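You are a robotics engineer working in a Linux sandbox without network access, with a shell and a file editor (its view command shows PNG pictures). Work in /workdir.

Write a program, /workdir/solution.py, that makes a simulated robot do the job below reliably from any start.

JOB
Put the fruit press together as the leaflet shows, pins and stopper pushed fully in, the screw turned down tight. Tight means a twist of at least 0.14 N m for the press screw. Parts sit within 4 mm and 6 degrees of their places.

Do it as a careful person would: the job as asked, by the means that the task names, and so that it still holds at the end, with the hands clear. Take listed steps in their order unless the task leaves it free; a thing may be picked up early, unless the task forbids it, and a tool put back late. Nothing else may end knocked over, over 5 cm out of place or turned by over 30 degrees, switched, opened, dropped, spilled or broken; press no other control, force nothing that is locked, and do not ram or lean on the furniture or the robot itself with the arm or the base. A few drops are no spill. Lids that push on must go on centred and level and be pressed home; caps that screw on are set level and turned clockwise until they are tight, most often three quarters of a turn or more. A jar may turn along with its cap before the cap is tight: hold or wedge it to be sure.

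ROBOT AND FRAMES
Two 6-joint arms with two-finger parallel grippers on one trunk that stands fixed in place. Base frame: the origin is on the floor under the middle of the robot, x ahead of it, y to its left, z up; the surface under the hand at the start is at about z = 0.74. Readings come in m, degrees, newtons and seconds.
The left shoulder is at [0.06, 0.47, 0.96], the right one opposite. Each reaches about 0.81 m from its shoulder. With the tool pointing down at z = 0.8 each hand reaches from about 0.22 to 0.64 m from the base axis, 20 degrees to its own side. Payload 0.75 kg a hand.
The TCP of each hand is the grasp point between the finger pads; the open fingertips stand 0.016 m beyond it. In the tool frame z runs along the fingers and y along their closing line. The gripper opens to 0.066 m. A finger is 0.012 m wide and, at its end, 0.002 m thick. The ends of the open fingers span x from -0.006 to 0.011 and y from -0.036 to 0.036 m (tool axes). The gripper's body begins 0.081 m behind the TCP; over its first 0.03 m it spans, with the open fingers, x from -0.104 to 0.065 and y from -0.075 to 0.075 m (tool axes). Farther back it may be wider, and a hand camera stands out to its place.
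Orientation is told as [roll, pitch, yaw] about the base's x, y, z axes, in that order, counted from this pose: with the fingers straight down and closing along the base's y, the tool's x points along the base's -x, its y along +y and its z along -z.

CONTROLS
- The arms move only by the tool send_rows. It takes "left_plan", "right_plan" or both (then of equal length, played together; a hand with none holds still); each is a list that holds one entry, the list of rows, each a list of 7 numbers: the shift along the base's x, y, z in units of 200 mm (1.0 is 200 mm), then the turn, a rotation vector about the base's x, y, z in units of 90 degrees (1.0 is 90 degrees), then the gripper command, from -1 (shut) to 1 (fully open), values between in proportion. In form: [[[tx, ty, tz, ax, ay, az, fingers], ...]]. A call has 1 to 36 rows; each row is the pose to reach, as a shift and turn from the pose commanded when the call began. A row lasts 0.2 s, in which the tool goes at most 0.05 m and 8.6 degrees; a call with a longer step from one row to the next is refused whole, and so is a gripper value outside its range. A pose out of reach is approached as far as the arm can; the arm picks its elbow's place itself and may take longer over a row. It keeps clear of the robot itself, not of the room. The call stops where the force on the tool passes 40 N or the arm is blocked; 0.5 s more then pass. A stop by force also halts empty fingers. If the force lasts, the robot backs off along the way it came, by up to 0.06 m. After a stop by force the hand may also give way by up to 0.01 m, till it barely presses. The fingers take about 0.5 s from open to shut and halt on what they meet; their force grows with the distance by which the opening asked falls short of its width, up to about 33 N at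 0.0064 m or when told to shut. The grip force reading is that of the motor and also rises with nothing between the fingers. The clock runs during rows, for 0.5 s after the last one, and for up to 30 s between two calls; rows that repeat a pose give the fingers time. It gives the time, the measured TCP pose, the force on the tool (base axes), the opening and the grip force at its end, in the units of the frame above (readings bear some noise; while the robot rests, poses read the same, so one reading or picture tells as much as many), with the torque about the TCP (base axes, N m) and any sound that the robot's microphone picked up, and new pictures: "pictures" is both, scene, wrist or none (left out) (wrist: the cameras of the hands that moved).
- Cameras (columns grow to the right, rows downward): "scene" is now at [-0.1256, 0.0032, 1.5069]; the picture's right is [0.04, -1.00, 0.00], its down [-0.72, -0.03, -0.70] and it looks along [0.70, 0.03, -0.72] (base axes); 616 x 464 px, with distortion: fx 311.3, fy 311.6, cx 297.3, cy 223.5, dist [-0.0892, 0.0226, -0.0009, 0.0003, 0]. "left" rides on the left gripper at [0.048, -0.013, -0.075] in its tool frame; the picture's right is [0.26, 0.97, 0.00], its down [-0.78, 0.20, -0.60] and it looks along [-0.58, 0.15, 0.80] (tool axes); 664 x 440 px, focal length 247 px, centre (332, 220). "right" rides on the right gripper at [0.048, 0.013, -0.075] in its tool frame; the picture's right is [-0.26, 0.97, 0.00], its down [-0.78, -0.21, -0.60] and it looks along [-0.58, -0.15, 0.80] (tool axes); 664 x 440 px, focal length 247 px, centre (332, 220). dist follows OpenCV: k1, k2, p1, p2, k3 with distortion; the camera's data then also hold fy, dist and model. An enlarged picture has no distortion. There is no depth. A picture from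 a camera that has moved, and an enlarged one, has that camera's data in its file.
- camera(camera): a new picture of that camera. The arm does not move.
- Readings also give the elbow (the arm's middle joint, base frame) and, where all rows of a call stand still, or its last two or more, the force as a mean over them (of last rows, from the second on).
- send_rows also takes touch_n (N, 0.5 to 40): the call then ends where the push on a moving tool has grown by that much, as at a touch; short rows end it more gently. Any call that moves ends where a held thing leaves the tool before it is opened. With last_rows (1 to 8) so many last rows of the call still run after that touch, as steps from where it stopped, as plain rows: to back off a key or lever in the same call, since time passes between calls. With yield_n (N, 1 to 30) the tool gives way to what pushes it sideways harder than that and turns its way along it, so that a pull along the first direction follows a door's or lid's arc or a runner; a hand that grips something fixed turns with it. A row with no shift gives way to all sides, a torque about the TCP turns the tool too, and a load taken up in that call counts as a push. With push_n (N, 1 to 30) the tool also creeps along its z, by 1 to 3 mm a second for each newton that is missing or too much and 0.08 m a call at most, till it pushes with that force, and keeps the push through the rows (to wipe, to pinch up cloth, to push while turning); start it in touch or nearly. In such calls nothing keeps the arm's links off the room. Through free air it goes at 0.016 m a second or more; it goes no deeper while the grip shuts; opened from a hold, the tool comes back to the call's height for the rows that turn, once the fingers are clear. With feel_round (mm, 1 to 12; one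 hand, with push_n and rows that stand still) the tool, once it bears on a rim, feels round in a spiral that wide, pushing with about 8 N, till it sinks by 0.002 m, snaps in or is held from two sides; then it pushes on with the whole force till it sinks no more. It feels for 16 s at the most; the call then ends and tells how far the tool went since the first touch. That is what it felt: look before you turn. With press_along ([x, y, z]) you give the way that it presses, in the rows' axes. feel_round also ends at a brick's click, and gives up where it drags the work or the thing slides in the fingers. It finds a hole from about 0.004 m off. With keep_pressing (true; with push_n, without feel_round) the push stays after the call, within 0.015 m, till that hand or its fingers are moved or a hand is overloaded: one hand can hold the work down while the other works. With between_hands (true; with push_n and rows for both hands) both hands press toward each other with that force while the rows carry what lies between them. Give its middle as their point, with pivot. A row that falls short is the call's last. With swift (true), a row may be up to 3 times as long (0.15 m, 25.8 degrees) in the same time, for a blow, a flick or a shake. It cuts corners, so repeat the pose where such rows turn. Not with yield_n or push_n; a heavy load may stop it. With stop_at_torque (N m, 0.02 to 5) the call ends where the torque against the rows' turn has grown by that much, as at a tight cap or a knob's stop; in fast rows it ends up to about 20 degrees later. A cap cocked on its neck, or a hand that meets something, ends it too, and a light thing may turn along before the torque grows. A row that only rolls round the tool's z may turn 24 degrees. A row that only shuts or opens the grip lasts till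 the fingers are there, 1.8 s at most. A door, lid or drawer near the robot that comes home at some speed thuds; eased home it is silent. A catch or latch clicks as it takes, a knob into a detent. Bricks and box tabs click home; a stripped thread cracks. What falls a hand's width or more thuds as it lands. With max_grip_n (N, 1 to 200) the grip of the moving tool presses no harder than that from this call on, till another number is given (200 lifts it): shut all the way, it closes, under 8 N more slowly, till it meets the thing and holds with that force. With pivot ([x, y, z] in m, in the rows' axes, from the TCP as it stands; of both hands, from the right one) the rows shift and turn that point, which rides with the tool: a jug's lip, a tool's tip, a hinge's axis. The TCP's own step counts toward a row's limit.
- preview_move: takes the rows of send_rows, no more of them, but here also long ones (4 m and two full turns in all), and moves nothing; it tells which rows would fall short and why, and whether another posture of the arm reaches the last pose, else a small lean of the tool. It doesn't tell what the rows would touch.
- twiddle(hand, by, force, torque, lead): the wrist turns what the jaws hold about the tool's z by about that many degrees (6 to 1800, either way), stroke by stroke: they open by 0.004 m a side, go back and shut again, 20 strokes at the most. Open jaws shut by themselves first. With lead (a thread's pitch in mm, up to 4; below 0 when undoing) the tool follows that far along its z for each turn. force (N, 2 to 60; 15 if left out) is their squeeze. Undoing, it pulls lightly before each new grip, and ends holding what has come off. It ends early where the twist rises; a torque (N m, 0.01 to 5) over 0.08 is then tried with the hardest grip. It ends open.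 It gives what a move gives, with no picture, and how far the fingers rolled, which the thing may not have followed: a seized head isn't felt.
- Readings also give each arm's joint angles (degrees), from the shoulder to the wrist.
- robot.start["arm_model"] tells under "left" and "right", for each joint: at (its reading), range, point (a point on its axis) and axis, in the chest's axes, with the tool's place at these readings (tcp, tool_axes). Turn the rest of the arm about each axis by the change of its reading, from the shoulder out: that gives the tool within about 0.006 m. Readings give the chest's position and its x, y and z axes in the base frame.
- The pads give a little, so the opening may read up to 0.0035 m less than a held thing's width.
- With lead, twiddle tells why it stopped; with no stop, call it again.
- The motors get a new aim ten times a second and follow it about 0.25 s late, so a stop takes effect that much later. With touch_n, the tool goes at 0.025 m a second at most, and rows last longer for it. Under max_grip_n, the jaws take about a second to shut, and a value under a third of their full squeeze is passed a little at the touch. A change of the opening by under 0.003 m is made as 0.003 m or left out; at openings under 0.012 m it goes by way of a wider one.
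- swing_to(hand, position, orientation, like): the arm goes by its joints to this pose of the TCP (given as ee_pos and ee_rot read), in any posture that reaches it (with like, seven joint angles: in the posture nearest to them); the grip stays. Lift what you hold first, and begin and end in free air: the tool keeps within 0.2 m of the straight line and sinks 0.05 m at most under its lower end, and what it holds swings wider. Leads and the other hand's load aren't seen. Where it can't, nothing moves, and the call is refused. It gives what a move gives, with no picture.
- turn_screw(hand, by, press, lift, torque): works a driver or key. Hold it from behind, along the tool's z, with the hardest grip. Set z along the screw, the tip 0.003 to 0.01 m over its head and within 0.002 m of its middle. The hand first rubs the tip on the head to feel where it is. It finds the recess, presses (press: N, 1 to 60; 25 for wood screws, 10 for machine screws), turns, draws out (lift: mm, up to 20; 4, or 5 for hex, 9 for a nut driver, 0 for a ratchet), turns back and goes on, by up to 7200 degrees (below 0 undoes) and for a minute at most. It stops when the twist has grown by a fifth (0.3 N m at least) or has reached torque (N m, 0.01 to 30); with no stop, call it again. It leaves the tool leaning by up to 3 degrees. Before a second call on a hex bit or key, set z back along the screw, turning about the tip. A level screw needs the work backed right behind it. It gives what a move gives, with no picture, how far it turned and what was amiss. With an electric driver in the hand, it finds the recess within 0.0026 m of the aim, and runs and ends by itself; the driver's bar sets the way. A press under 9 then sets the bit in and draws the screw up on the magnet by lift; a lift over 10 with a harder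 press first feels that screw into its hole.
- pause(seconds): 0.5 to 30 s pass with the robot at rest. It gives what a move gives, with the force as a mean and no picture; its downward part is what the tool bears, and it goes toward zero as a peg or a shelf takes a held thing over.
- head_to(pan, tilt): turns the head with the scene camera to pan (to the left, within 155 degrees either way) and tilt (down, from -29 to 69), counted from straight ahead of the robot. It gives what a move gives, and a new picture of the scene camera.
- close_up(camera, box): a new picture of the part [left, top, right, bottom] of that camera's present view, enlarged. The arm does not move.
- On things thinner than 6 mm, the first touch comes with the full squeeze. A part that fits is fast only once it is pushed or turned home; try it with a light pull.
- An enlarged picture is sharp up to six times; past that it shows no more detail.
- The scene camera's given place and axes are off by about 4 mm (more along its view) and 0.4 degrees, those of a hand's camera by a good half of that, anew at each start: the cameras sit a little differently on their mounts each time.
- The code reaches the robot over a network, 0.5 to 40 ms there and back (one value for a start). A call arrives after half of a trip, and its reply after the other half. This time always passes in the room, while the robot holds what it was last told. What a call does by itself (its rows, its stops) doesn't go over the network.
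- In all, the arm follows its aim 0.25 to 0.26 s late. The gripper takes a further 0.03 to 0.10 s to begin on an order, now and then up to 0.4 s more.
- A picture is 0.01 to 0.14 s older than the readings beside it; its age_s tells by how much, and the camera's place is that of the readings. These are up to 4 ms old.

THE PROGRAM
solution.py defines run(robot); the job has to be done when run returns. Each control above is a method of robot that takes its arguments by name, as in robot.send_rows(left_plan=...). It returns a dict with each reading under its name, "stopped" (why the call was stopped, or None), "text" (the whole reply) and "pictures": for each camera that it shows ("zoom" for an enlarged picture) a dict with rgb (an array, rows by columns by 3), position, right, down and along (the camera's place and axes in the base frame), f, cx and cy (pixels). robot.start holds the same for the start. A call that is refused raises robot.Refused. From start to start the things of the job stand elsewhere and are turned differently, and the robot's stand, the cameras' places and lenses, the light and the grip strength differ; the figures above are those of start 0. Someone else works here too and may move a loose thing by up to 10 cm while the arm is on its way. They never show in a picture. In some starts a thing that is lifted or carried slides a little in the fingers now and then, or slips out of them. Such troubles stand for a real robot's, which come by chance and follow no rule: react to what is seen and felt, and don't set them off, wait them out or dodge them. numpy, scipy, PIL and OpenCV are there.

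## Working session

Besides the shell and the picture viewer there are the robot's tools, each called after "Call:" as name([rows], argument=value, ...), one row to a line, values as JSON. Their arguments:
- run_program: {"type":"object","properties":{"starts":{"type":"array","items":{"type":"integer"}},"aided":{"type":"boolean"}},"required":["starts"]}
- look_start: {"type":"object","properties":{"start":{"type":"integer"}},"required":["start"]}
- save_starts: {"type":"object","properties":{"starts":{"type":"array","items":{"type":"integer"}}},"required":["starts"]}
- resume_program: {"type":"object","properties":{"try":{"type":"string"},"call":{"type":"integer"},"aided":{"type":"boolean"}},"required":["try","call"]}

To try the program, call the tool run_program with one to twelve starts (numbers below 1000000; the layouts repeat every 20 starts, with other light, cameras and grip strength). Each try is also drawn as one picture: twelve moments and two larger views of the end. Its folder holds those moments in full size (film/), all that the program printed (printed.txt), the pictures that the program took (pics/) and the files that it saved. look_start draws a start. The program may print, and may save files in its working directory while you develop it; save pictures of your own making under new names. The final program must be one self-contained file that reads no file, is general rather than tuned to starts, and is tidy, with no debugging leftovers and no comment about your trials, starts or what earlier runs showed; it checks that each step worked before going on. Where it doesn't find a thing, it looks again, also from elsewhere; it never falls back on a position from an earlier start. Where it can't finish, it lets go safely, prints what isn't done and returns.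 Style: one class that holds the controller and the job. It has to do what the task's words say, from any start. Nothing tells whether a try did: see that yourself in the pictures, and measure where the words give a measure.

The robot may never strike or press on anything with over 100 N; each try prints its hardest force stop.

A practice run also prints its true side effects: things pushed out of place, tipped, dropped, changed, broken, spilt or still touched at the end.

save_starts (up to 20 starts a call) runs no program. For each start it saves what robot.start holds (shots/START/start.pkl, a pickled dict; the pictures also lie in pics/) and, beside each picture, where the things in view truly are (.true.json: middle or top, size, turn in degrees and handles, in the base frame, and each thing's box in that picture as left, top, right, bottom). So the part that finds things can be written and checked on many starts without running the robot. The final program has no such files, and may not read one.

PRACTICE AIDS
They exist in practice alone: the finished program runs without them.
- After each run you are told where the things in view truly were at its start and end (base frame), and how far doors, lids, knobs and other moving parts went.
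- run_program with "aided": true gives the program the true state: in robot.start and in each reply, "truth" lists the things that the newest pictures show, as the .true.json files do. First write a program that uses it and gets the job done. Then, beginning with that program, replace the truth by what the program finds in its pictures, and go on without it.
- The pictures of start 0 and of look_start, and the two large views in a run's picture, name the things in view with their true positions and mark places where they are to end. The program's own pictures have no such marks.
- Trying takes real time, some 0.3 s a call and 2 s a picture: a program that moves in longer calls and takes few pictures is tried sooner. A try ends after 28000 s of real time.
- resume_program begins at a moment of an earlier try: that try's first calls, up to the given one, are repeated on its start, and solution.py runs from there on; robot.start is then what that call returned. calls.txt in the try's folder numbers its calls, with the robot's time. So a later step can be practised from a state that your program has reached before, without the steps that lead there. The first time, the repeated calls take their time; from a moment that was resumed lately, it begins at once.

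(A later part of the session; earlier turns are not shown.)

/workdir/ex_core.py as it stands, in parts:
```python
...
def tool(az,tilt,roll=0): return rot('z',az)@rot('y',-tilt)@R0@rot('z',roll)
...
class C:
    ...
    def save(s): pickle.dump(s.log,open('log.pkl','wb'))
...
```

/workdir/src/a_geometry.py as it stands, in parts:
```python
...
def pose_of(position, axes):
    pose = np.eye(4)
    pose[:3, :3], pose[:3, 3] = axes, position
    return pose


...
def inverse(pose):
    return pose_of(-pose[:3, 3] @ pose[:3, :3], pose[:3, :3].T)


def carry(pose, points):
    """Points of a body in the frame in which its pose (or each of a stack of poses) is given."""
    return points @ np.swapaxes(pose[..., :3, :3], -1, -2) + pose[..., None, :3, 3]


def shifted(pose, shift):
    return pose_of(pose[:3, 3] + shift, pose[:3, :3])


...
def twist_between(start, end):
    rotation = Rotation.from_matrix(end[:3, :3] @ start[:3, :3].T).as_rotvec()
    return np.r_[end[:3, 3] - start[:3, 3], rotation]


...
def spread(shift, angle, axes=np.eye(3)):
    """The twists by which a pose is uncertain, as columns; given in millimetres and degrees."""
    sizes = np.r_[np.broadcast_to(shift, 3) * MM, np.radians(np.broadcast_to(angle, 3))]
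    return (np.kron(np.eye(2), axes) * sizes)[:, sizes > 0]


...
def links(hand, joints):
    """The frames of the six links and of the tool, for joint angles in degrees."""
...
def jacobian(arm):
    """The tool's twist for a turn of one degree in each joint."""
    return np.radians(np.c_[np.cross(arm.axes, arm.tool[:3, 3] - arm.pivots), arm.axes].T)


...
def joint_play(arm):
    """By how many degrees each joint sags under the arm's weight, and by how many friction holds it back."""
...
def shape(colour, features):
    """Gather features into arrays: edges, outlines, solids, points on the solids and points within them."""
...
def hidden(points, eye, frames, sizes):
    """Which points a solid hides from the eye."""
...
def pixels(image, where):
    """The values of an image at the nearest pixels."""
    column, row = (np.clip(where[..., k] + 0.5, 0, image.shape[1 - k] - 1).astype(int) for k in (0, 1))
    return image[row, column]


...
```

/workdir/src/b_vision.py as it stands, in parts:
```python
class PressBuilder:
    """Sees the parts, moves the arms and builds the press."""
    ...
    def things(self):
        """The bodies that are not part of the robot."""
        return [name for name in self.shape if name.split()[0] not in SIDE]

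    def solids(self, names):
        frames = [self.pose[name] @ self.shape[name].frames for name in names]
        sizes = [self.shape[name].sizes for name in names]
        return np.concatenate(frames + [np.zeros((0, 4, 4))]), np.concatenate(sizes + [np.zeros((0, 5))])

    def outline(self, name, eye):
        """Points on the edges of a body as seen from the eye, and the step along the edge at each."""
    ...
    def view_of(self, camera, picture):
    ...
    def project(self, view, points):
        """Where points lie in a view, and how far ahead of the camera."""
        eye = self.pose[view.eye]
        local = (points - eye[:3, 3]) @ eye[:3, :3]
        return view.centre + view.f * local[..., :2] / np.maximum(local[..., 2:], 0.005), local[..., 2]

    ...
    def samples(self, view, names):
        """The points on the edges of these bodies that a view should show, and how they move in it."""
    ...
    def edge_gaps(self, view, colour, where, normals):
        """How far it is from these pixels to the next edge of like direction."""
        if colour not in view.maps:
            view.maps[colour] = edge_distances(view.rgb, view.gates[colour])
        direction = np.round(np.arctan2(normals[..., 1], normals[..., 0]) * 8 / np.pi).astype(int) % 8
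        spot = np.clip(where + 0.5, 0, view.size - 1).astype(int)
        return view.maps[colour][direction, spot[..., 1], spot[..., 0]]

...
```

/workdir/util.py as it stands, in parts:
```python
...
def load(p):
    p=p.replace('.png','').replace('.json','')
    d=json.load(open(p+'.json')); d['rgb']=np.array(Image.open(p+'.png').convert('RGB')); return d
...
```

```bash
cd /workdir; cat > src/c_search.py <<'E'
    def search(self, name, view, middle, reach, stances, tries=6):
        """Look for a thing that stands in one of these stances somewhere within reach of the middle.

        Returns the best matches, each as its merit and its pose. The model is left as it was.
        """
        known, family = self.pose[name], self.family(name)
        step = np.clip(3 * np.linalg.norm(self.pose[view.eye][:3, 3] - [*middle[:2], TABLE]) / view.f, 0.002, 0.005)
        ticks = [np.arange(-half, half + 1e-6, step) for half in np.broadcast_to(reach, 2)]
        grid = np.stack(np.meshgrid(*ticks, [0]), axis=-1).reshape(-1, 3)
        leads = []
        for stance in stances:
            self.put(name, shifted(stance, [*middle[:2], TABLE]))
            shifts = grid[self.colour_share(view, family, grid, 6) > 0.6]
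            colour = self.colour_share(view, family, shifts, 40)
            shifts, colour = shifts[colour > 0.55], colour[colour > 0.55]
            if len(shifts):
                score = colour + 2 * self.edge_share(view, family, shifts)
                leads += [(score[k], shifted(self.pose[name], shifts[k])) for k in np.argsort(-score)[:300]]
        leads.sort(key=lambda lead: -lead[0])
        tried, found = [], []
        for _, pose in leads:
            if len(tried) < tries and all(gap(pose, other) > (12, 0) or gap(pose, other)[1] > 25 for other in tried):
                tried.append(pose)
                self.put(name, pose)
                result = self.fit([view], {name: spread((3, 3, 0), (0, 0, 6 * (len(stances) > 1)))}, family)
                merit = result.overall * self.colour_share(view, family, np.zeros((1, 3)), 40)[0]
                found.append((merit * min(1, sum(result.amount.values()) / 25), self.pose[name]))
        self.put(name, known)
        return sorted(found, key=lambda match: -match[0])

    def colour_share(self, view, names, shifts, count):
        """For each shift of these bodies, the share of their inner points that has the right colour in the view."""
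        shares = []
        for colour in {self.shape[name].colour for name in names} - {'any'}:
            core = np.concatenate([carry(self.pose[name], self.shape[name].core) for name in names
                                   if self.shape[name].colour == colour])
            core = core[np.unique(np.linspace(0, len(core) - 1, count).astype(int))]
            shares.append(pixels(view.colours[colour], self.project(view, core + shifts[:, None])[0]).mean(axis=1))
        return np.mean(shares, axis=0) if shares else np.ones(len(shifts))

    def edge_share(self, view, names, shifts):
        """For each shift of these bodies, about which share of their edges lies on edges of the view."""
        eye = self.pose[view.eye][:3, 3] - np.median(shifts, axis=0)
        shares = []
        for name in names:
            points, steps = self.outline(name, eye)
            chosen = self.random.permutation(np.flatnonzero(~hidden(points, eye, *self.solids(names))))
            chosen = chosen[:max(20, 90 // len(names))]
            where = self.project(view, points[chosen] + shifts[:, None])[0]
            along = self.project(view, points[chosen] + steps[chosen] + shifts[:, None])[0] - where
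            gaps = self.edge_gaps(view, self.shape[name].colour, where, along[..., ::-1] * (1, -1))
            inside = ((where > 0) & (where < view.size)).all(axis=2)
            shares.append(inside / (1 + (gaps / 2.5) ** 2))
        return np.concatenate(shares, axis=1).mean(axis=1)

E
cat > src/d_motion.py <<'E'
    def note(self, reply):
        for hand, arm in self.arms.items():
            arm.joints = np.delete(reply[f'{hand}_joint angles'], 2) * JOINT_SIGNS[hand]
            arm.read = pose_of(reply[f'{hand}_ee_pos'], Rotation.from_euler('xyz', reply[f'{hand}_ee_rot'], degrees=True).as_matrix() @ FINGERS_DOWN)
            arm.width = reply[f'{hand}_gripper_width']
            self.put(hand, arm.read)
            frames = links(hand, arm.joints)
            self.pose[hand + ' upper arm'], self.pose[hand + ' forearm'] = frames.upper, frames.fore
            for finger in (1, -1):
                self.pose[f'{hand} finger {finger}'] = self.pose[hand] @ at(y=finger * arm.width / 2 / MM)
E
cat > build.sh <<'E'
cat src/*.py > press.py
E
sh build.sh
cat > dv.py <<'E'
"""offline helpers"""
import pickle, glob, json, time
from press import *
from PIL import Image
np.set_printoptions(precision=2,suppress=True,linewidth=200)
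def overlay(b,view,names=None,sc=1):
    im=cv2.resize((255*(view.rgb/255.)**.75).astype(np.uint8),None,fx=sc,fy=sc,interpolation=cv2.INTER_CUBIC)
    s=b.samples(view,names or b.things())
    for u in s.where: cv2.circle(im,tuple((((u+.5)*sc-.5)*16).astype(int)),13,(0,255,0),-1,cv2.LINE_AA,4)
    return im
def sheet(ims,cols=2,out='/workdir/tmp/m.png',sc=1):
    ims=[cv2.resize(i,None,fx=sc,fy=sc,interpolation=cv2.INTER_AREA) for i in ims]
    w=max(i.shape[1] for i in ims);h=max(i.shape[0] for i in ims); o=np.zeros((h*((len(ims)+cols-1)//cols),w*cols,3),np.uint8)
    for j,i in enumerate(ims): o[(j//cols)*h:(j//cols)*h+i.shape[0],(j%cols)*w:(j%cols)*w+i.shape[1]]=i
    Image.fromarray(o).save(out)
def true_world(b,layout):
    Z=740
    b.add('base',SHAPES['base'],at(585,50,Z)); b.add('rack',SHAPES['rack'],at(630,345,Z))
    for k,p in enumerate(POCKETS): b.add(f'stave {k}',SHAPES['stave'],b.pose['rack']@p)
    b.add('stand',SHAPES['stand'],at(565,-385,Z)); b.add('yoke',SHAPES['yoke'],at(565,-385,Z+4))
    b.add('block',SHAPES['block'],at(685.3,-165,Z)); b.add('screw',SHAPES['screw'],at(685.3,-165,Z+4))
    b.add('cradle',SHAPES['cradle'],at(591.7,-255,Z)); b.add('leaflet',SHAPES['leaflet'],b.pose['rack'])
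    for n,s,p in zip(('pin 0','pin 1','stopper'),('pin','pin','stopper'),PIN_SEATS): b.add(n,SHAPES[s],b.pose['cradle']@p)
    for f in glob.glob(f'/workdir/shots/{layout%20}/pics/*.true.json'):
      for t in json.load(open(f))['things']:
        n={'wide black hoop':'wide hoop','narrow bright hoop':'narrow hoop','press plunger':'plunger','thrust cap':'cap'}.get(t['name'])
        if n: b.add(n,SHAPES[n],at(1000*t['centre'][0],1000*t['centre'][1],Z))
E
cat > t1.py <<'E'
from dv import *
out=[]; ims=[]
for s in (1,2,3):
    d,pics=pickle.load(open(f'runs/005_start{s}/fric.pkl','rb')); st=pickle.load(open(f'shots/{s}/start.pkl','rb'))
    b=PressBuilder(Record(start=st)); true_world(b,s)
    for h in SIDE:
        m0=inverse(b.pose[h])@b.pose[h+' camera']
        v=b.view_of(h,st['pictures'][h]); r=b.fit([v],{h+' camera':spread(1.7,.15)},[f'{h} finger 1',f'{h} finger -1'])
        print(s,h,'mount',twist_between(m0,inverse(b.pose[h])@b.pose[h+' camera'])*[1e3,1e3,1e3,57,57,57],r.overall)
    for i,(h,rd,c) in enumerate(pics):
        b.note(rd); v=b.view_of(h,c); t=time.time(); p0=b.pose[h]
        b.fit([v],{h:spread(9,3)}); r=b.fit([v],{h:spread(5,1.5)})
        e=twist_between(p0,b.pose[h]); sd=np.sqrt(np.diag(r.doubt[h]))
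        print(s,h[0],b.arms[h].joints.round().astype(int),(e*[1e3,1e3,1e3,57.3,57.3,57.3]).round(1),round(r.met),round(r.overall,2),(sd[:3].max()*1e3).round(1),round(time.time()-t,1))
        out.append((s,h,b.arms[h].joints,e,r.met,r.overall,r.doubt[h]))
        if s==1 and i%4==0: ims.append(overlay(b,v))
pickle.dump(out,open('tmp/herr.pkl','wb')); sheet(ims,3,sc=.8)
E
python t1.py > tmp/o.txt; head -70 tmp/o.txt
```

```text
1 left mount [ 0.72  0.42  0.66  0.07  0.03 -0.1 ] 0.8775510204081632
1 right mount [-0.03 -0.19  0.94  0.04 -0.   -0.07] 0.9387755102040817
1 l [-49  -2 112  71  50  80] [-5.1 -9.6  0.5  2.8 -0.9 -3.3] 727 0.86 0.6 0.4
1 l [-48   1 114  69  52  82] [ -4.1 -11.1   3.8   2.2  -1.1  -3.7] 785 0.88 0.5 0.5
1 l [ -7  10  95 -45  54  70] [-3.  -1.6 -3.   2.8 -2.8 -1.9] 744 0.84 0.4 0.5
1 l [ -8  12  94 -43  56  68] [-2.6 -1.7 -3.1  2.5 -2.8 -2. ] 731 0.85 0.3 0.5
1 l [-41  -8 102  12  73 155] [ 1.4 -5.6  1.9  1.8 -1.9 -3.3] 439 0.82 1.6 0.4
1 l [-42  -5 103  14  75 157] [ 3.  -4.8  2.3  1.2 -1.4 -3.4] 366 0.83 1.7 0.4
1 l [-58  36  41  21  89 123] [-2.2 -5.3  3.   1.1 -2.2 -2.9] 979 0.87 0.4 0.4
1 l [-60  34  43  24  91 125] [-1.6 -5.5  2.9  1.  -2.1 -2.8] 1005 0.85 0.4 0.5
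1 l [-39 -12 118  27  40 -29] [-3.2 -5.9  3.3  1.9 -2.3 -3.5] 1025 0.86 0.4 0.5
1 l [-40 -15 119  25  42 -31] [-1.7 -5.6  3.1  1.9 -2.5 -3.5] 1046 0.85 0.5 0.4
1 l [-46  32  58 -17  52  28] [-2.4 -3.9  1.3  0.8 -3.6 -2.1] 447 0.77 0.5 0.4
1 l [-48  34  60 -20  49  31] [-2.7 -4.1  1.7  0.6 -3.8 -2.1] 519 0.79 0.4 0.4
1 l [-37  11  85 -14  63  37] [-1.5 -2.8 -1.9  1.1 -3.1 -2.6] 880 0.85 0.4 0.4
1 l [-39  14  87 -12  65  35] [-0.  -3.3 -0.   0.5 -3.1 -2.9] 871 0.84 0.4 0.4
1 l [-49  24  78 -38  42  73] [-2.7 -3.6  0.7  0.4 -4.1 -1.8] 379 0.75 0.4 0.4
1 l [-50  22  75 -40  41  74] [-3.7 -2.8 -0.6  0.6 -4.  -1.4] 222 0.87 0.8 0.3
1 r [ 58  12  96 -29  26  38] [ 2.4 -2.4  0.6  2.4  1.9 -2.5] 854 0.85 0.4 0.5
1 r [ 56  14  94 -31  24  36] [ 0.6 -2.4  0.6  2.5  2.2 -2.4] 770 0.84 0.4 0.5
1 r [ 45   7  94  -6  46 -16] [ 0.2 -1.3  0.2  2.3  1.6 -2.9] 790 0.84 0.5 0.5
1 r [ 43   4  96  -4  44 -14] [ 0.2 -0.6 -0.4  2.2  1.6 -2.6] 871 0.85 0.5 0.5
1 r [ 45   9  94  28  49 108] [ 2.7 -0.4  0.4  0.9  2.4 -2.9] 618 0.85 0.4 0.4
1 r [ 43  11  93  30  47 106] [ 0.7 -1.1  1.2  0.8  2.4 -2.7] 664 0.85 0.4 0.4
1 r [ 38  12  98  48  31 -75] [ 1.8 -1.3  1.9  2.   2.4 -2.2] 764 0.86 0.6 0.4
1 r [ 39  10  97  46  34 -72] [ 1.8 -2.1  0.7  1.8  2.7 -2.2] 689 0.86 0.9 0.4
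1 r [ 41   3 100   6  37  11] [ 1.1 -1.6  1.8  2.3  1.9 -2.9] 957 0.86 0.3 0.6
1 r [ 40   0 101   9  35  13] [ 1.3 -0.8  0.2  2.   2.  -2.3] 946 0.86 0.5 0.6
1 r [ 33   9  94  51  50 -55] [ 1.5 -1.2  2.3  1.4  2.7 -2.1] 870 0.87 0.6 0.6
1 r [ 34  12  93  49  48 -57] [ 1.4 -2.   2.6  1.5  2.7 -2.3] 891 0.88 0.5 0.5
1 r [52 42 37  3 75 14] [-0.2 -0.7 -0.2  1.4  1.9 -2.7] 988 0.87 0.3 0.4
1 r [53 44 40  5 76 16] [ 1.7 -0.7  4.4  1.6  0.9 -2.8] 1115 0.87 0.3 0.4
1 r [ 55  19  91 -69  57 -84] [ 1.  -4.  -3.5  3.   0.6 -2.2] 557 0.79 0.3 0.4
1 r [ 53  22  93 -67  59 -81] [ 0.3 -3.2 -2.3  3.   0.1 -2.2] 438 0.75 0.3 0.4
2 left mount [-2.38  1.15 -1.8  -0.07 -0.04  0.02] 0.9387755102040817
2 right mount [-1.21 -2.67  2.69 -0.04  0.    0.05] 0.9183673469387755
2 l [-15  20  76 -17  69  69] [ 0.4  0.9  4.9 -3.7 -0.2  2.9] 832 0.85 0.4 0.4
2 l [-13  22  74 -15  67  67] [ 0.7  1.2  4.5 -3.6 -0.4  2.8] 761 0.85 0.3 0.4
2 l [-50  12  89  31  49 126] [-3.2  1.8  0.3 -4.   1.9  1.8] 1214 0.87 0.3 0.5
2 l [-48  15  87  33  51 124] [-3.6  1.7 -0.7 -4.   1.7  1.8] 1245 0.86 0.3 0.5
2 l [-15  22  74 -50  51 -88] [ 2.4  8.   7.2 -3.6  0.7  3. ] 860 0.84 0.4 0.5
2 l [-14  20  76 -52  53 -86] [ 2.4  8.   7.8 -3.5  0.7  3. ] 858 0.83 0.4 0.5
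2 l [-38  27  53   8  86 121] [-1.8 -0.6  1.8 -3.9  1.   1.5] 810 0.83 0.5 0.5
2 l [-40  25  55  11  88 123] [-1.9 -0.7  1.3 -3.7  1.   1.4] 898 0.86 0.6 0.5
2 l [ -37   46   38  -22   39 -133] [ 2.6  8.1  8.1 -4.1  1.8  1.8] 773 0.89 0.4 0.4
2 l [ -35   45   35  -24   42 -131] [ 2.4  8.6  8.1 -4.1  1.8  1.6] 720 0.89 0.6 0.4
2 l [-46  -4 109  38  30 154] [-2.8  3.4  0.8 -4.2  1.9  1.6] 1068 0.78 0.5 0.5
2 l [-44  -1 107  36  28 151] [-2.2  3.6  1.1 -4.2  1.9  1.7] 1043 0.78 0.4 0.4
2 l [  -8   32   61  -51   78 -128] [ 2.7  5.3  8.9 -3.1  0.7  2.9] 929 0.82 0.5 0.4
2 l [  -9   34   63  -49   75 -125] [ 3.5  4.6  8.1 -3.   0.7  3. ] 929 0.82 0.4 0.4
2 l [ -20   28   71  -46   40 -127] [ 3.8  8.7  7.4 -3.7  1.2  2.9] 942 0.85 0.4 0.5
2 l [ -19   26   69  -49   38 -124] [ 2.9 10.   7.6 -3.9  1.1  2.7] 849 0.87 0.5 0.5
2 r [ 47  12  90  39  33 134] [-0.5 -1.2 -5.5 -1.8 -3.   2.5] 788 0.8 0.5 0.5
2 r [ 49  10  92  37  34 136] [-0.4 -1.7 -5.9 -1.7 -3.   2.7] 740 0.82 0.5 0.4
2 r [ 40   6 103  65  40  78] [-0.3 -0.6 -5.  -1.2 -3.2  2.4] 944 0.8 0.4 0.4
2 r [ 38   9 102  67  43  76] [-0.3 -0.5 -4.6 -1.1 -3.2  2.3] 948 0.8 0.3 0.4
2 r [  50   30   50  -10   94 -133] [ 0.9 -1.6 -1.  -1.8  0.1  3.5] 782 0.81 0.3 0.4
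2 r [  51   32   51   -8   92 -130] [ 1.  -2.  -1.4 -1.7 -0.   3.6] 612 0.81 0.3 0.4
2 r [  52   39   35   -6   85 -143] [ 1.4 -1.7 -2.  -2.2 -0.7  3.3] 947 0.81 0.4 0.5
2 r [  51   38   32   -4   84 -145] [ 0.8 -1.5 -2.9 -2.1 -1.1  3.1] 1072 0.85 0.5 0.5
2 r [ 50  23  84 -55  37  87] [ 1.9 -0.  -0.2 -3.7 -1.1  2.3] 150 0.72 0.9 0.3
2 r [ 51  21  82 -56  35  84] [ 5.3  9.7  2.5 -3.2 -1.3 -1.4] 66 0.57 3.0 0.2
2 r [  38   35   56  -13   39 -135] [ 0.6  0.3 -3.2 -3.4 -1.2  2.6] 690 0.85 0.4 0.4
2 r [  36   37   54  -10   42 -137] [ 0.6  0.1 -3.3 -3.3 -1.   2.6] 672 0.83 0.4 0.3
2 r [  67   17   86  -60   70 -110] [ 1.6 -1.3  0.2 -3.9 -0.1  1.9] 1027 0.86 0.3 0.5
2 r [  65   15   84  -61   72 -113] [ 1.6 -1.   0.2 -3.9  0.1  1.7] 791 0.85 0.5 0.5
2 r [ 31  44  44  31  46 -20] [-0.   1.9 -2.1 -2.2 -2.4  2.4] 314 0.93 1.1 0.5
2 r [ 33  46  47  34  49 -23] [ 0.2  0.8 -2.7 -1.7 -2.6  2.8] 529 0.91 0.5 0.5
3 left mount [ 0.41  2.61  1.98 -0.06 -0.   -0.01] 0.8775510204081632
3 right mount [ 1.54 -1.78 -0.15 -0.    0.02  0.04] 0.7755102040816326
```

View /workdir/tmp/m.png

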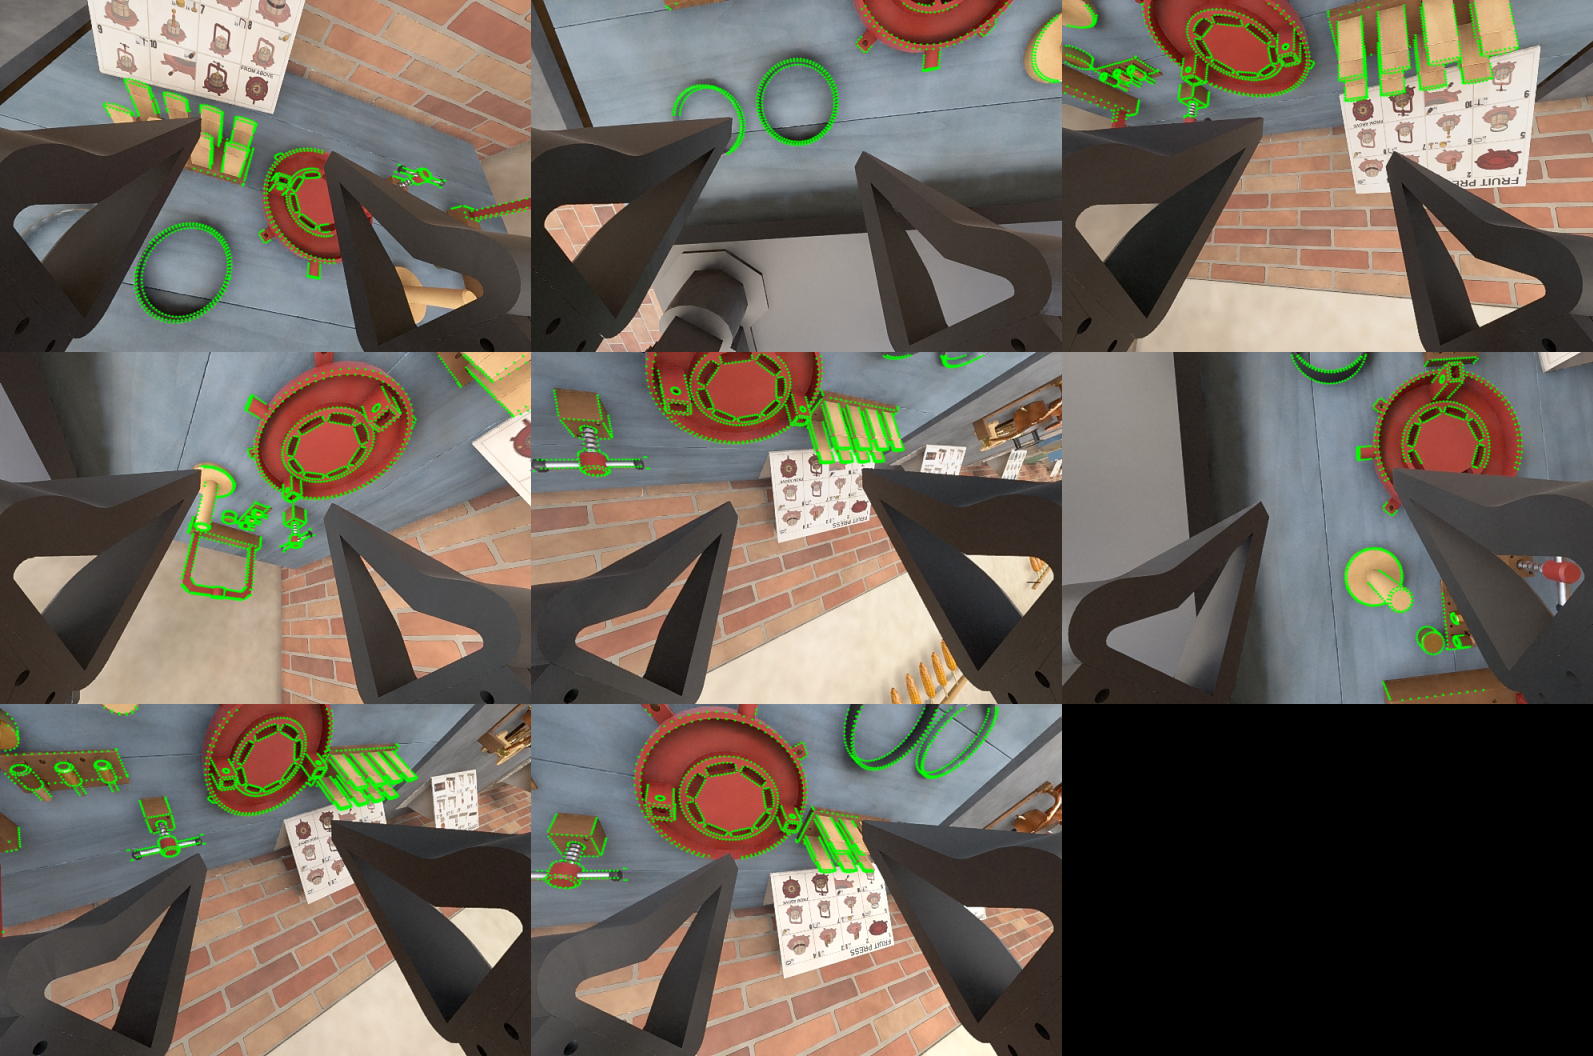

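```bash
cd /workdir; cat > t2.py <<'E'
from dv import *
out=pickle.load(open('tmp/herr.pkl','rb'))
S=np.array([1e3]*3+[57.3]*3)
dirs={}
for s in(1,2,3):
    d,pics=pickle.load(open(f'runs/005_start{s}/fric.pkl','rb'))
    for h,q,dd,k,rd in d: dirs[s,h,tuple(np.delete(rd[h+'_joint angles'],2)*JOINT_SIGNS[h])]=np.delete(dd,2)*JOINT_SIGNS[h]
def feats(s,h,q,kinds):
    a=links(h,q); J=jacobian(a); R=a.tool[:3,:3]; sag,_=joint_play(a); F=[]
    if 'j' in kinds: F.append(J*2)
    if 't' in kinds: F.append(np.kron(np.eye(2),R)*np.r_[[.003]*3,[.03]*3])
    if 'w' in kinds: F.append(np.eye(6)*np.r_[[.003]*3,[.03]*3])
    if 'g' in kinds: F.append(J*sag*1)
    if 's' in kinds: F.append(J*np.tanh(sag/.03)*.5)
    if 'd' in kinds: F.append(J*dirs[s,h,tuple(q)]*.3)
    return np.hstack(F)
for kinds in('j','t','w','jt','jw','jg','js','jd','jtg','jtgs','jtwgs'):
    res=[];loo=[]
    for s in(1,2,3):
      for h in SIDE:
        D=[o for o in out if o[0]==s and o[1]==h and o[4]>250 and o[5]>.7]
        W=1/np.r_[[.001]*3,[.004]*3]; A=np.array([feats(s,h,o[2],kinds)*W[:,None] for o in D]); y=np.array([o[3]*W for o in D])
        def sol(m): a=A[m].reshape(-1,A.shape[2]); return np.linalg.solve(a.T@a+np.eye(a.shape[1]),a.T@y[m].ravel())
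        x=sol(np.ones(len(D),bool)); res.append((y-A@x)/W*S); Q=np.array([o[2] for o in D])
        loo+= [(y[i]-A[i]@sol(abs(Q-Q[i]).max(1)>6))/W*S for i in range(len(D))]
        if kinds in('j','jtg'): print('  ',s,h,x)
    print(kinds,np.vstack(res).std(0),np.std(loo,0))
E
python t2.py; tail -32 tmp/o.txt | cut -c1-100
```

```text
   1 left [-0.49 -0.2   0.3   0.89 -0.75  1.06]
   1 right [-0.21 -0.08  0.06  0.54 -0.04  1.36]
   2 left [ 0.49 -0.55  0.69 -1.51 -0.78 -0.65]
   2 right [ 0.03  0.1   0.04 -0.34  0.14 -1.86]
   3 left [-0.35  0.24 -0.13  1.18  0.16  0.22]
   3 right [-0.1  -1.01  1.01  1.15 -0.89  1.25]
j [1.78 1.15 1.58 0.21 0.2  0.22] [2.05 1.32 1.83 0.24 0.23 0.24]
t [1.88 2.58 2.83 1.29 1.01 0.76] [2.14 2.96 3.24 1.48 1.16 0.87]
w [2.42 2.47 2.86 0.61 0.81 0.62] [2.76 2.83 3.27 0.7  0.93 0.7 ]
jt [0.78 0.83 1.01 0.18 0.19 0.16] [1.03 1.19 1.27 0.22 0.23 0.2 ]
jw [1.4  0.85 0.99 0.15 0.15 0.11] [1.77 1.09 1.34 0.18 0.19 0.13]
jg [1.71 1.03 0.93 0.22 0.18 0.18] [2.15 1.22 1.29 0.26 0.21 0.21]
js [1.6  1.12 1.57 0.23 0.19 0.19] [2.13 1.32 1.87 0.28 0.25 0.24]
jd [1.76 1.14 1.51 0.19 0.19 0.21] [2.03 1.31 1.79 0.22 0.22 0.24]
   1 left [-0.52 -0.05  0.24  0.94 -0.67  0.58  0.09  0.05 -0.38 -0.05 -0.1   0.5   0.   -0.1  -0.04  0.25 -1.07  0.06]
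   1 right [-0.2   0.17  0.04  0.49  0.02  0.8  -0.08  0.06 -0.09 -0.06 -0.14  0.69  0.   -0.31 -0.08 -0.04 -0.04 -0.25]
   2 left [ 0.51 -0.74  0.77 -1.58 -0.74 -0.35 -0.13  0.19 -0.36 -0.09  0.05 -0.3   0.    0.38 -0.86  0.89 -0.56  0.17]
   2 right [ 0.04  0.28 -0.11 -0.38  0.15 -1.06 -0.31  0.11  0.2  -0.05 -0.11 -0.91  0.   -0.24  0.51 -0.55  0.02  0.14]
   3 left [-0.35  0.22 -0.14  1.11  0.23  0.14 -0.15  0.05  0.1  -0.07 -0.08  0.12  0.    0.03 -0.02 -0.41 -0.6   0.31]
   3 right [-0.17 -0.86  0.64  1.06 -0.82  0.72  0.68  0.83 -2.16  0.01 -0.04  0.62  0.    0.5  -0.55  0.39  0.04 -0.34]
jtg [0.79 0.83 0.87 0.17 0.17 0.14] [1.29 1.18 1.24 0.24 0.22 0.2 ]
jtgs [0.78 0.8  0.87 0.17 0.16 0.13] [1.44 1.25 1.28 0.24 0.27 0.19]
jtwgs [0.49 0.41 0.66 0.1  0.11 0.07] [0.83 0.67 0.94 0.15 0.18 0.1 ]
3 l [-63  21  79  40  53 -54] [ 1.3 -2.4  0.4  2.  -2.1 -1. ] 683 0.82 0.4 0.4
3 l [-64  23  77  37  55 -52] [ 1.8 -1.9  0.5  2.  -2.  -1.1] 767 0.84 0.4 0.5
3 l [-33  10  81   5  81 -30] [ 1.6  1.2 -0.8  2.3 -1.  -1.1] 737 0.84 0.7 0.4
3 l [-35   8  83   3  79 -27] [ 1.4  0.6 -1.4  2.3 -1.1 -1.1] 804 0.79 0.6 0.4
3 l [-62  44  32  28  97 -54] [ 0.8 -0.7  0.   2.  -1.9 -0.5] 986 0.82 0.4 0.5
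3 l [-63  45  35  26  94 -52] [ 1.5  0.2  0.1  1.9 -1.9 -0.6] 949 0.8 0.2 0.5
3 l [-48  43  43 -18  63  17] [-1.  -1.7 -5.9  1.9 -1.9 -0.9] 497 0.77 0.3 0.4
3 l [-49  44  45 -16  65  19] [-0.2 -1.1 -5.4  1.9 -1.8 -1.1] 547 0.73 0.2 0.4
3 l [-52   1 110  57  38  80] [-0.2 -4.1  0.3  2.3 -1.5 -1.4] 948 0.82 0.4 0.5
3 l [-50   4 108  59  36  78] [-0.6 -4.6  0.2  2.3 -1.5 -1.4] 939 0.82 0.4 0.5
3 l [-41  32  68  54  50 -50] [0. 0. 0. 0. 0. 0.] 0 0.0 5.0 0.1
3 l [-43  34  70  52  52 -52] [ 0.2 -1.2 -0.9 -0.8  0.2 -0. ] 9 0.14 4.0 0.1
3 l [ -25   -5  101  -10   60 -131] [-0.2 -0.1 -3.4  2.5 -0.5 -1.2] 584 0.76 0.8 0.4
3 l [ -24   -2   98   -8   62 -133] [-0.   0.3 -3.1  2.5 -0.3 -1.2] 535 0.74 0.7 0.4
3 l [-43  14  79   6  68 -16] [ 1.3  0.1 -1.7  2.1 -1.4 -1.2] 903 0.84 0.3 0.4
3 l [-44  17  81   8  70 -13] [ 1.3  0.5 -2.   2.2 -1.6 -1.4] 892 0.81 0.3 0.5
3 r [ 72  31  60 -48  74 -99] [-7.  -2.2  3.8  3.6  1.9 -1. ] 1043 0.89 0.5 0.5
3 r [ 71  28  59 -50  77 -97] [-7.3 -2.9  2.7  3.7  1.6 -0.7] 938 0.82 0.6 0.6
3 r [ 45  36  43 -15  82  47] [-6.8  4.6  7.2  3.7  0.4 -1.8] 621 0.84 0.3 0.4
3 r [ 47  34  41 -17  84  45] [-7.4  4.8  7.   3.7  0.4 -1.7] 707 0.86 0.3 0.4
3 r [ 45  14  88  33  36 -40] [-3.3 -6.2 11.   3.2  1.8 -3.2] 711 0.85 0.7 0.4
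3 r [ 44  16  87  36  34 -38] [-3.  -6.5 10.4  3.2  1.7 -3.2] 704 0.9 0.6 0.4
3 r [ 49  25  70 -27  40  36] [-10.1  -0.1   6.2   4.3   1.3  -1.6] 305 0.83 0.8 0.4
3 r [ 48  27  69 -25  42  34] [-9.9 -0.2  5.8  4.3  1.  -1.8] 442 0.86 0.6 0.4
3 r [ 70  19  83 -49  62 -84] [-8.1 -2.7  3.5  3.7  1.9 -1.5] 948 0.89 0.4 0.5
3 r [ 72  21  85 -47  65 -82] [-8.8 -1.9  3.1  3.6  1.9 -1.8] 1015 0.87 0.4 0.5
3 r [ 42   7  92  19  62 -25] [-5.  -0.2 11.3  2.9  1.1 -3.4] 902 0.84 0.3 0.4
3 r [ 40   5  90  21  64 -27] [-5.2 -1.  12.3  3.   1.1 -3.2] 924 0.85 0.4 0.5
3 r [ 44  14  87  39  46 144] [ 4.9 -5.3 11.7  2.9  1.8 -3.4] 683 0.83 0.5 0.4
3 r [ 46  11  85  41  44 146] [ 5.  -6.3 12.1  3.   2.1 -3.2] 713 0.88 0.7 0.4
3 r [ 63  44  49 -58  65  51] [-10.1   1.9  -1.4   4.    1.5  -0.6] 311 0.83 0.5 0.4
3 r [ 62  45  52 -56  62  50] [-9.9  1.4 -2.3  3.8  1.7 -0.9] 554 0.86 0.4 0.4
```

```bash
cd /workdir; cat > t3.py <<'E'
from dv import *
T=[];D=[];SG_=[]
for s in(1,2,3):
    d,pics=pickle.load(open(f'runs/005_start{s}/fric.pkl','rb'))
    for h,q,dd,k,rd in d:
        qm=np.delete(rd[h+'_joint angles'],2)*JOINT_SIGNS[h]; qc=np.delete(q,2)*JOINT_SIGNS[h]; a=links(h,qm); J=np.degrees(jacobian(a))
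        T.append(J.T@np.r_[rd[h+'_ft_force'],rd[h+'_ft_torque']]); D.append(qm-qc); SG_.append(joint_play(a)[0])
T,D,S=map(np.array,(T,D,SG_))
for j in range(6):
    # pairs: same pose, opposite direction
    dt=T[::2,j]-T[1::2,j]; dq=np.radians(D[::2,j]-D[1::2,j]); k=(dt@dt)/(dt@dq)
    print(j,'kp',round(k,1),round((dt@dq)/(dq@dq),1),'fric Nm',np.abs(dt).mean()/2,'corr',np.corrcoef(dt,dq)[0,1].round(2),'res',np.std(D[:,j]-S[:,j]-np.degrees(T[:,j]/k)).round(3), np.polyfit(S[:,j]+1e-9*D[:,j],D[:,j]-np.degrees(T[:,j]/k),1))
E
python t3.py 2>&1 | grep -v -i warn
```

```text
0 kp 1343.9 49.1 fric Nm 0.5684839662685958 corr 0.19 res 0.194 [ 9.70e+08 -2.17e-03]
1 kp 152.4 45.9 fric Nm 1.422131012411683 corr 0.55 res 1.006 [0.72 0.14]
2 kp 370.9 253.8 fric Nm 2.4421702392566798 corr 0.83 res 0.393 [-0.96  0.77]
3 kp 281.5 23.5 fric Nm 0.2972329876514995 corr 0.29 res 0.318 [0.95 0.01]
4 kp 6159.0 20.2 fric Nm 1.4026383618704281 corr 0.05 res 0.346 [ 1.25 -0.03]
5 kp 112.9 0.8 fric Nm 0.03615936070144185 corr 0.08 res 0.354 [ 1.12 -0.01]
```

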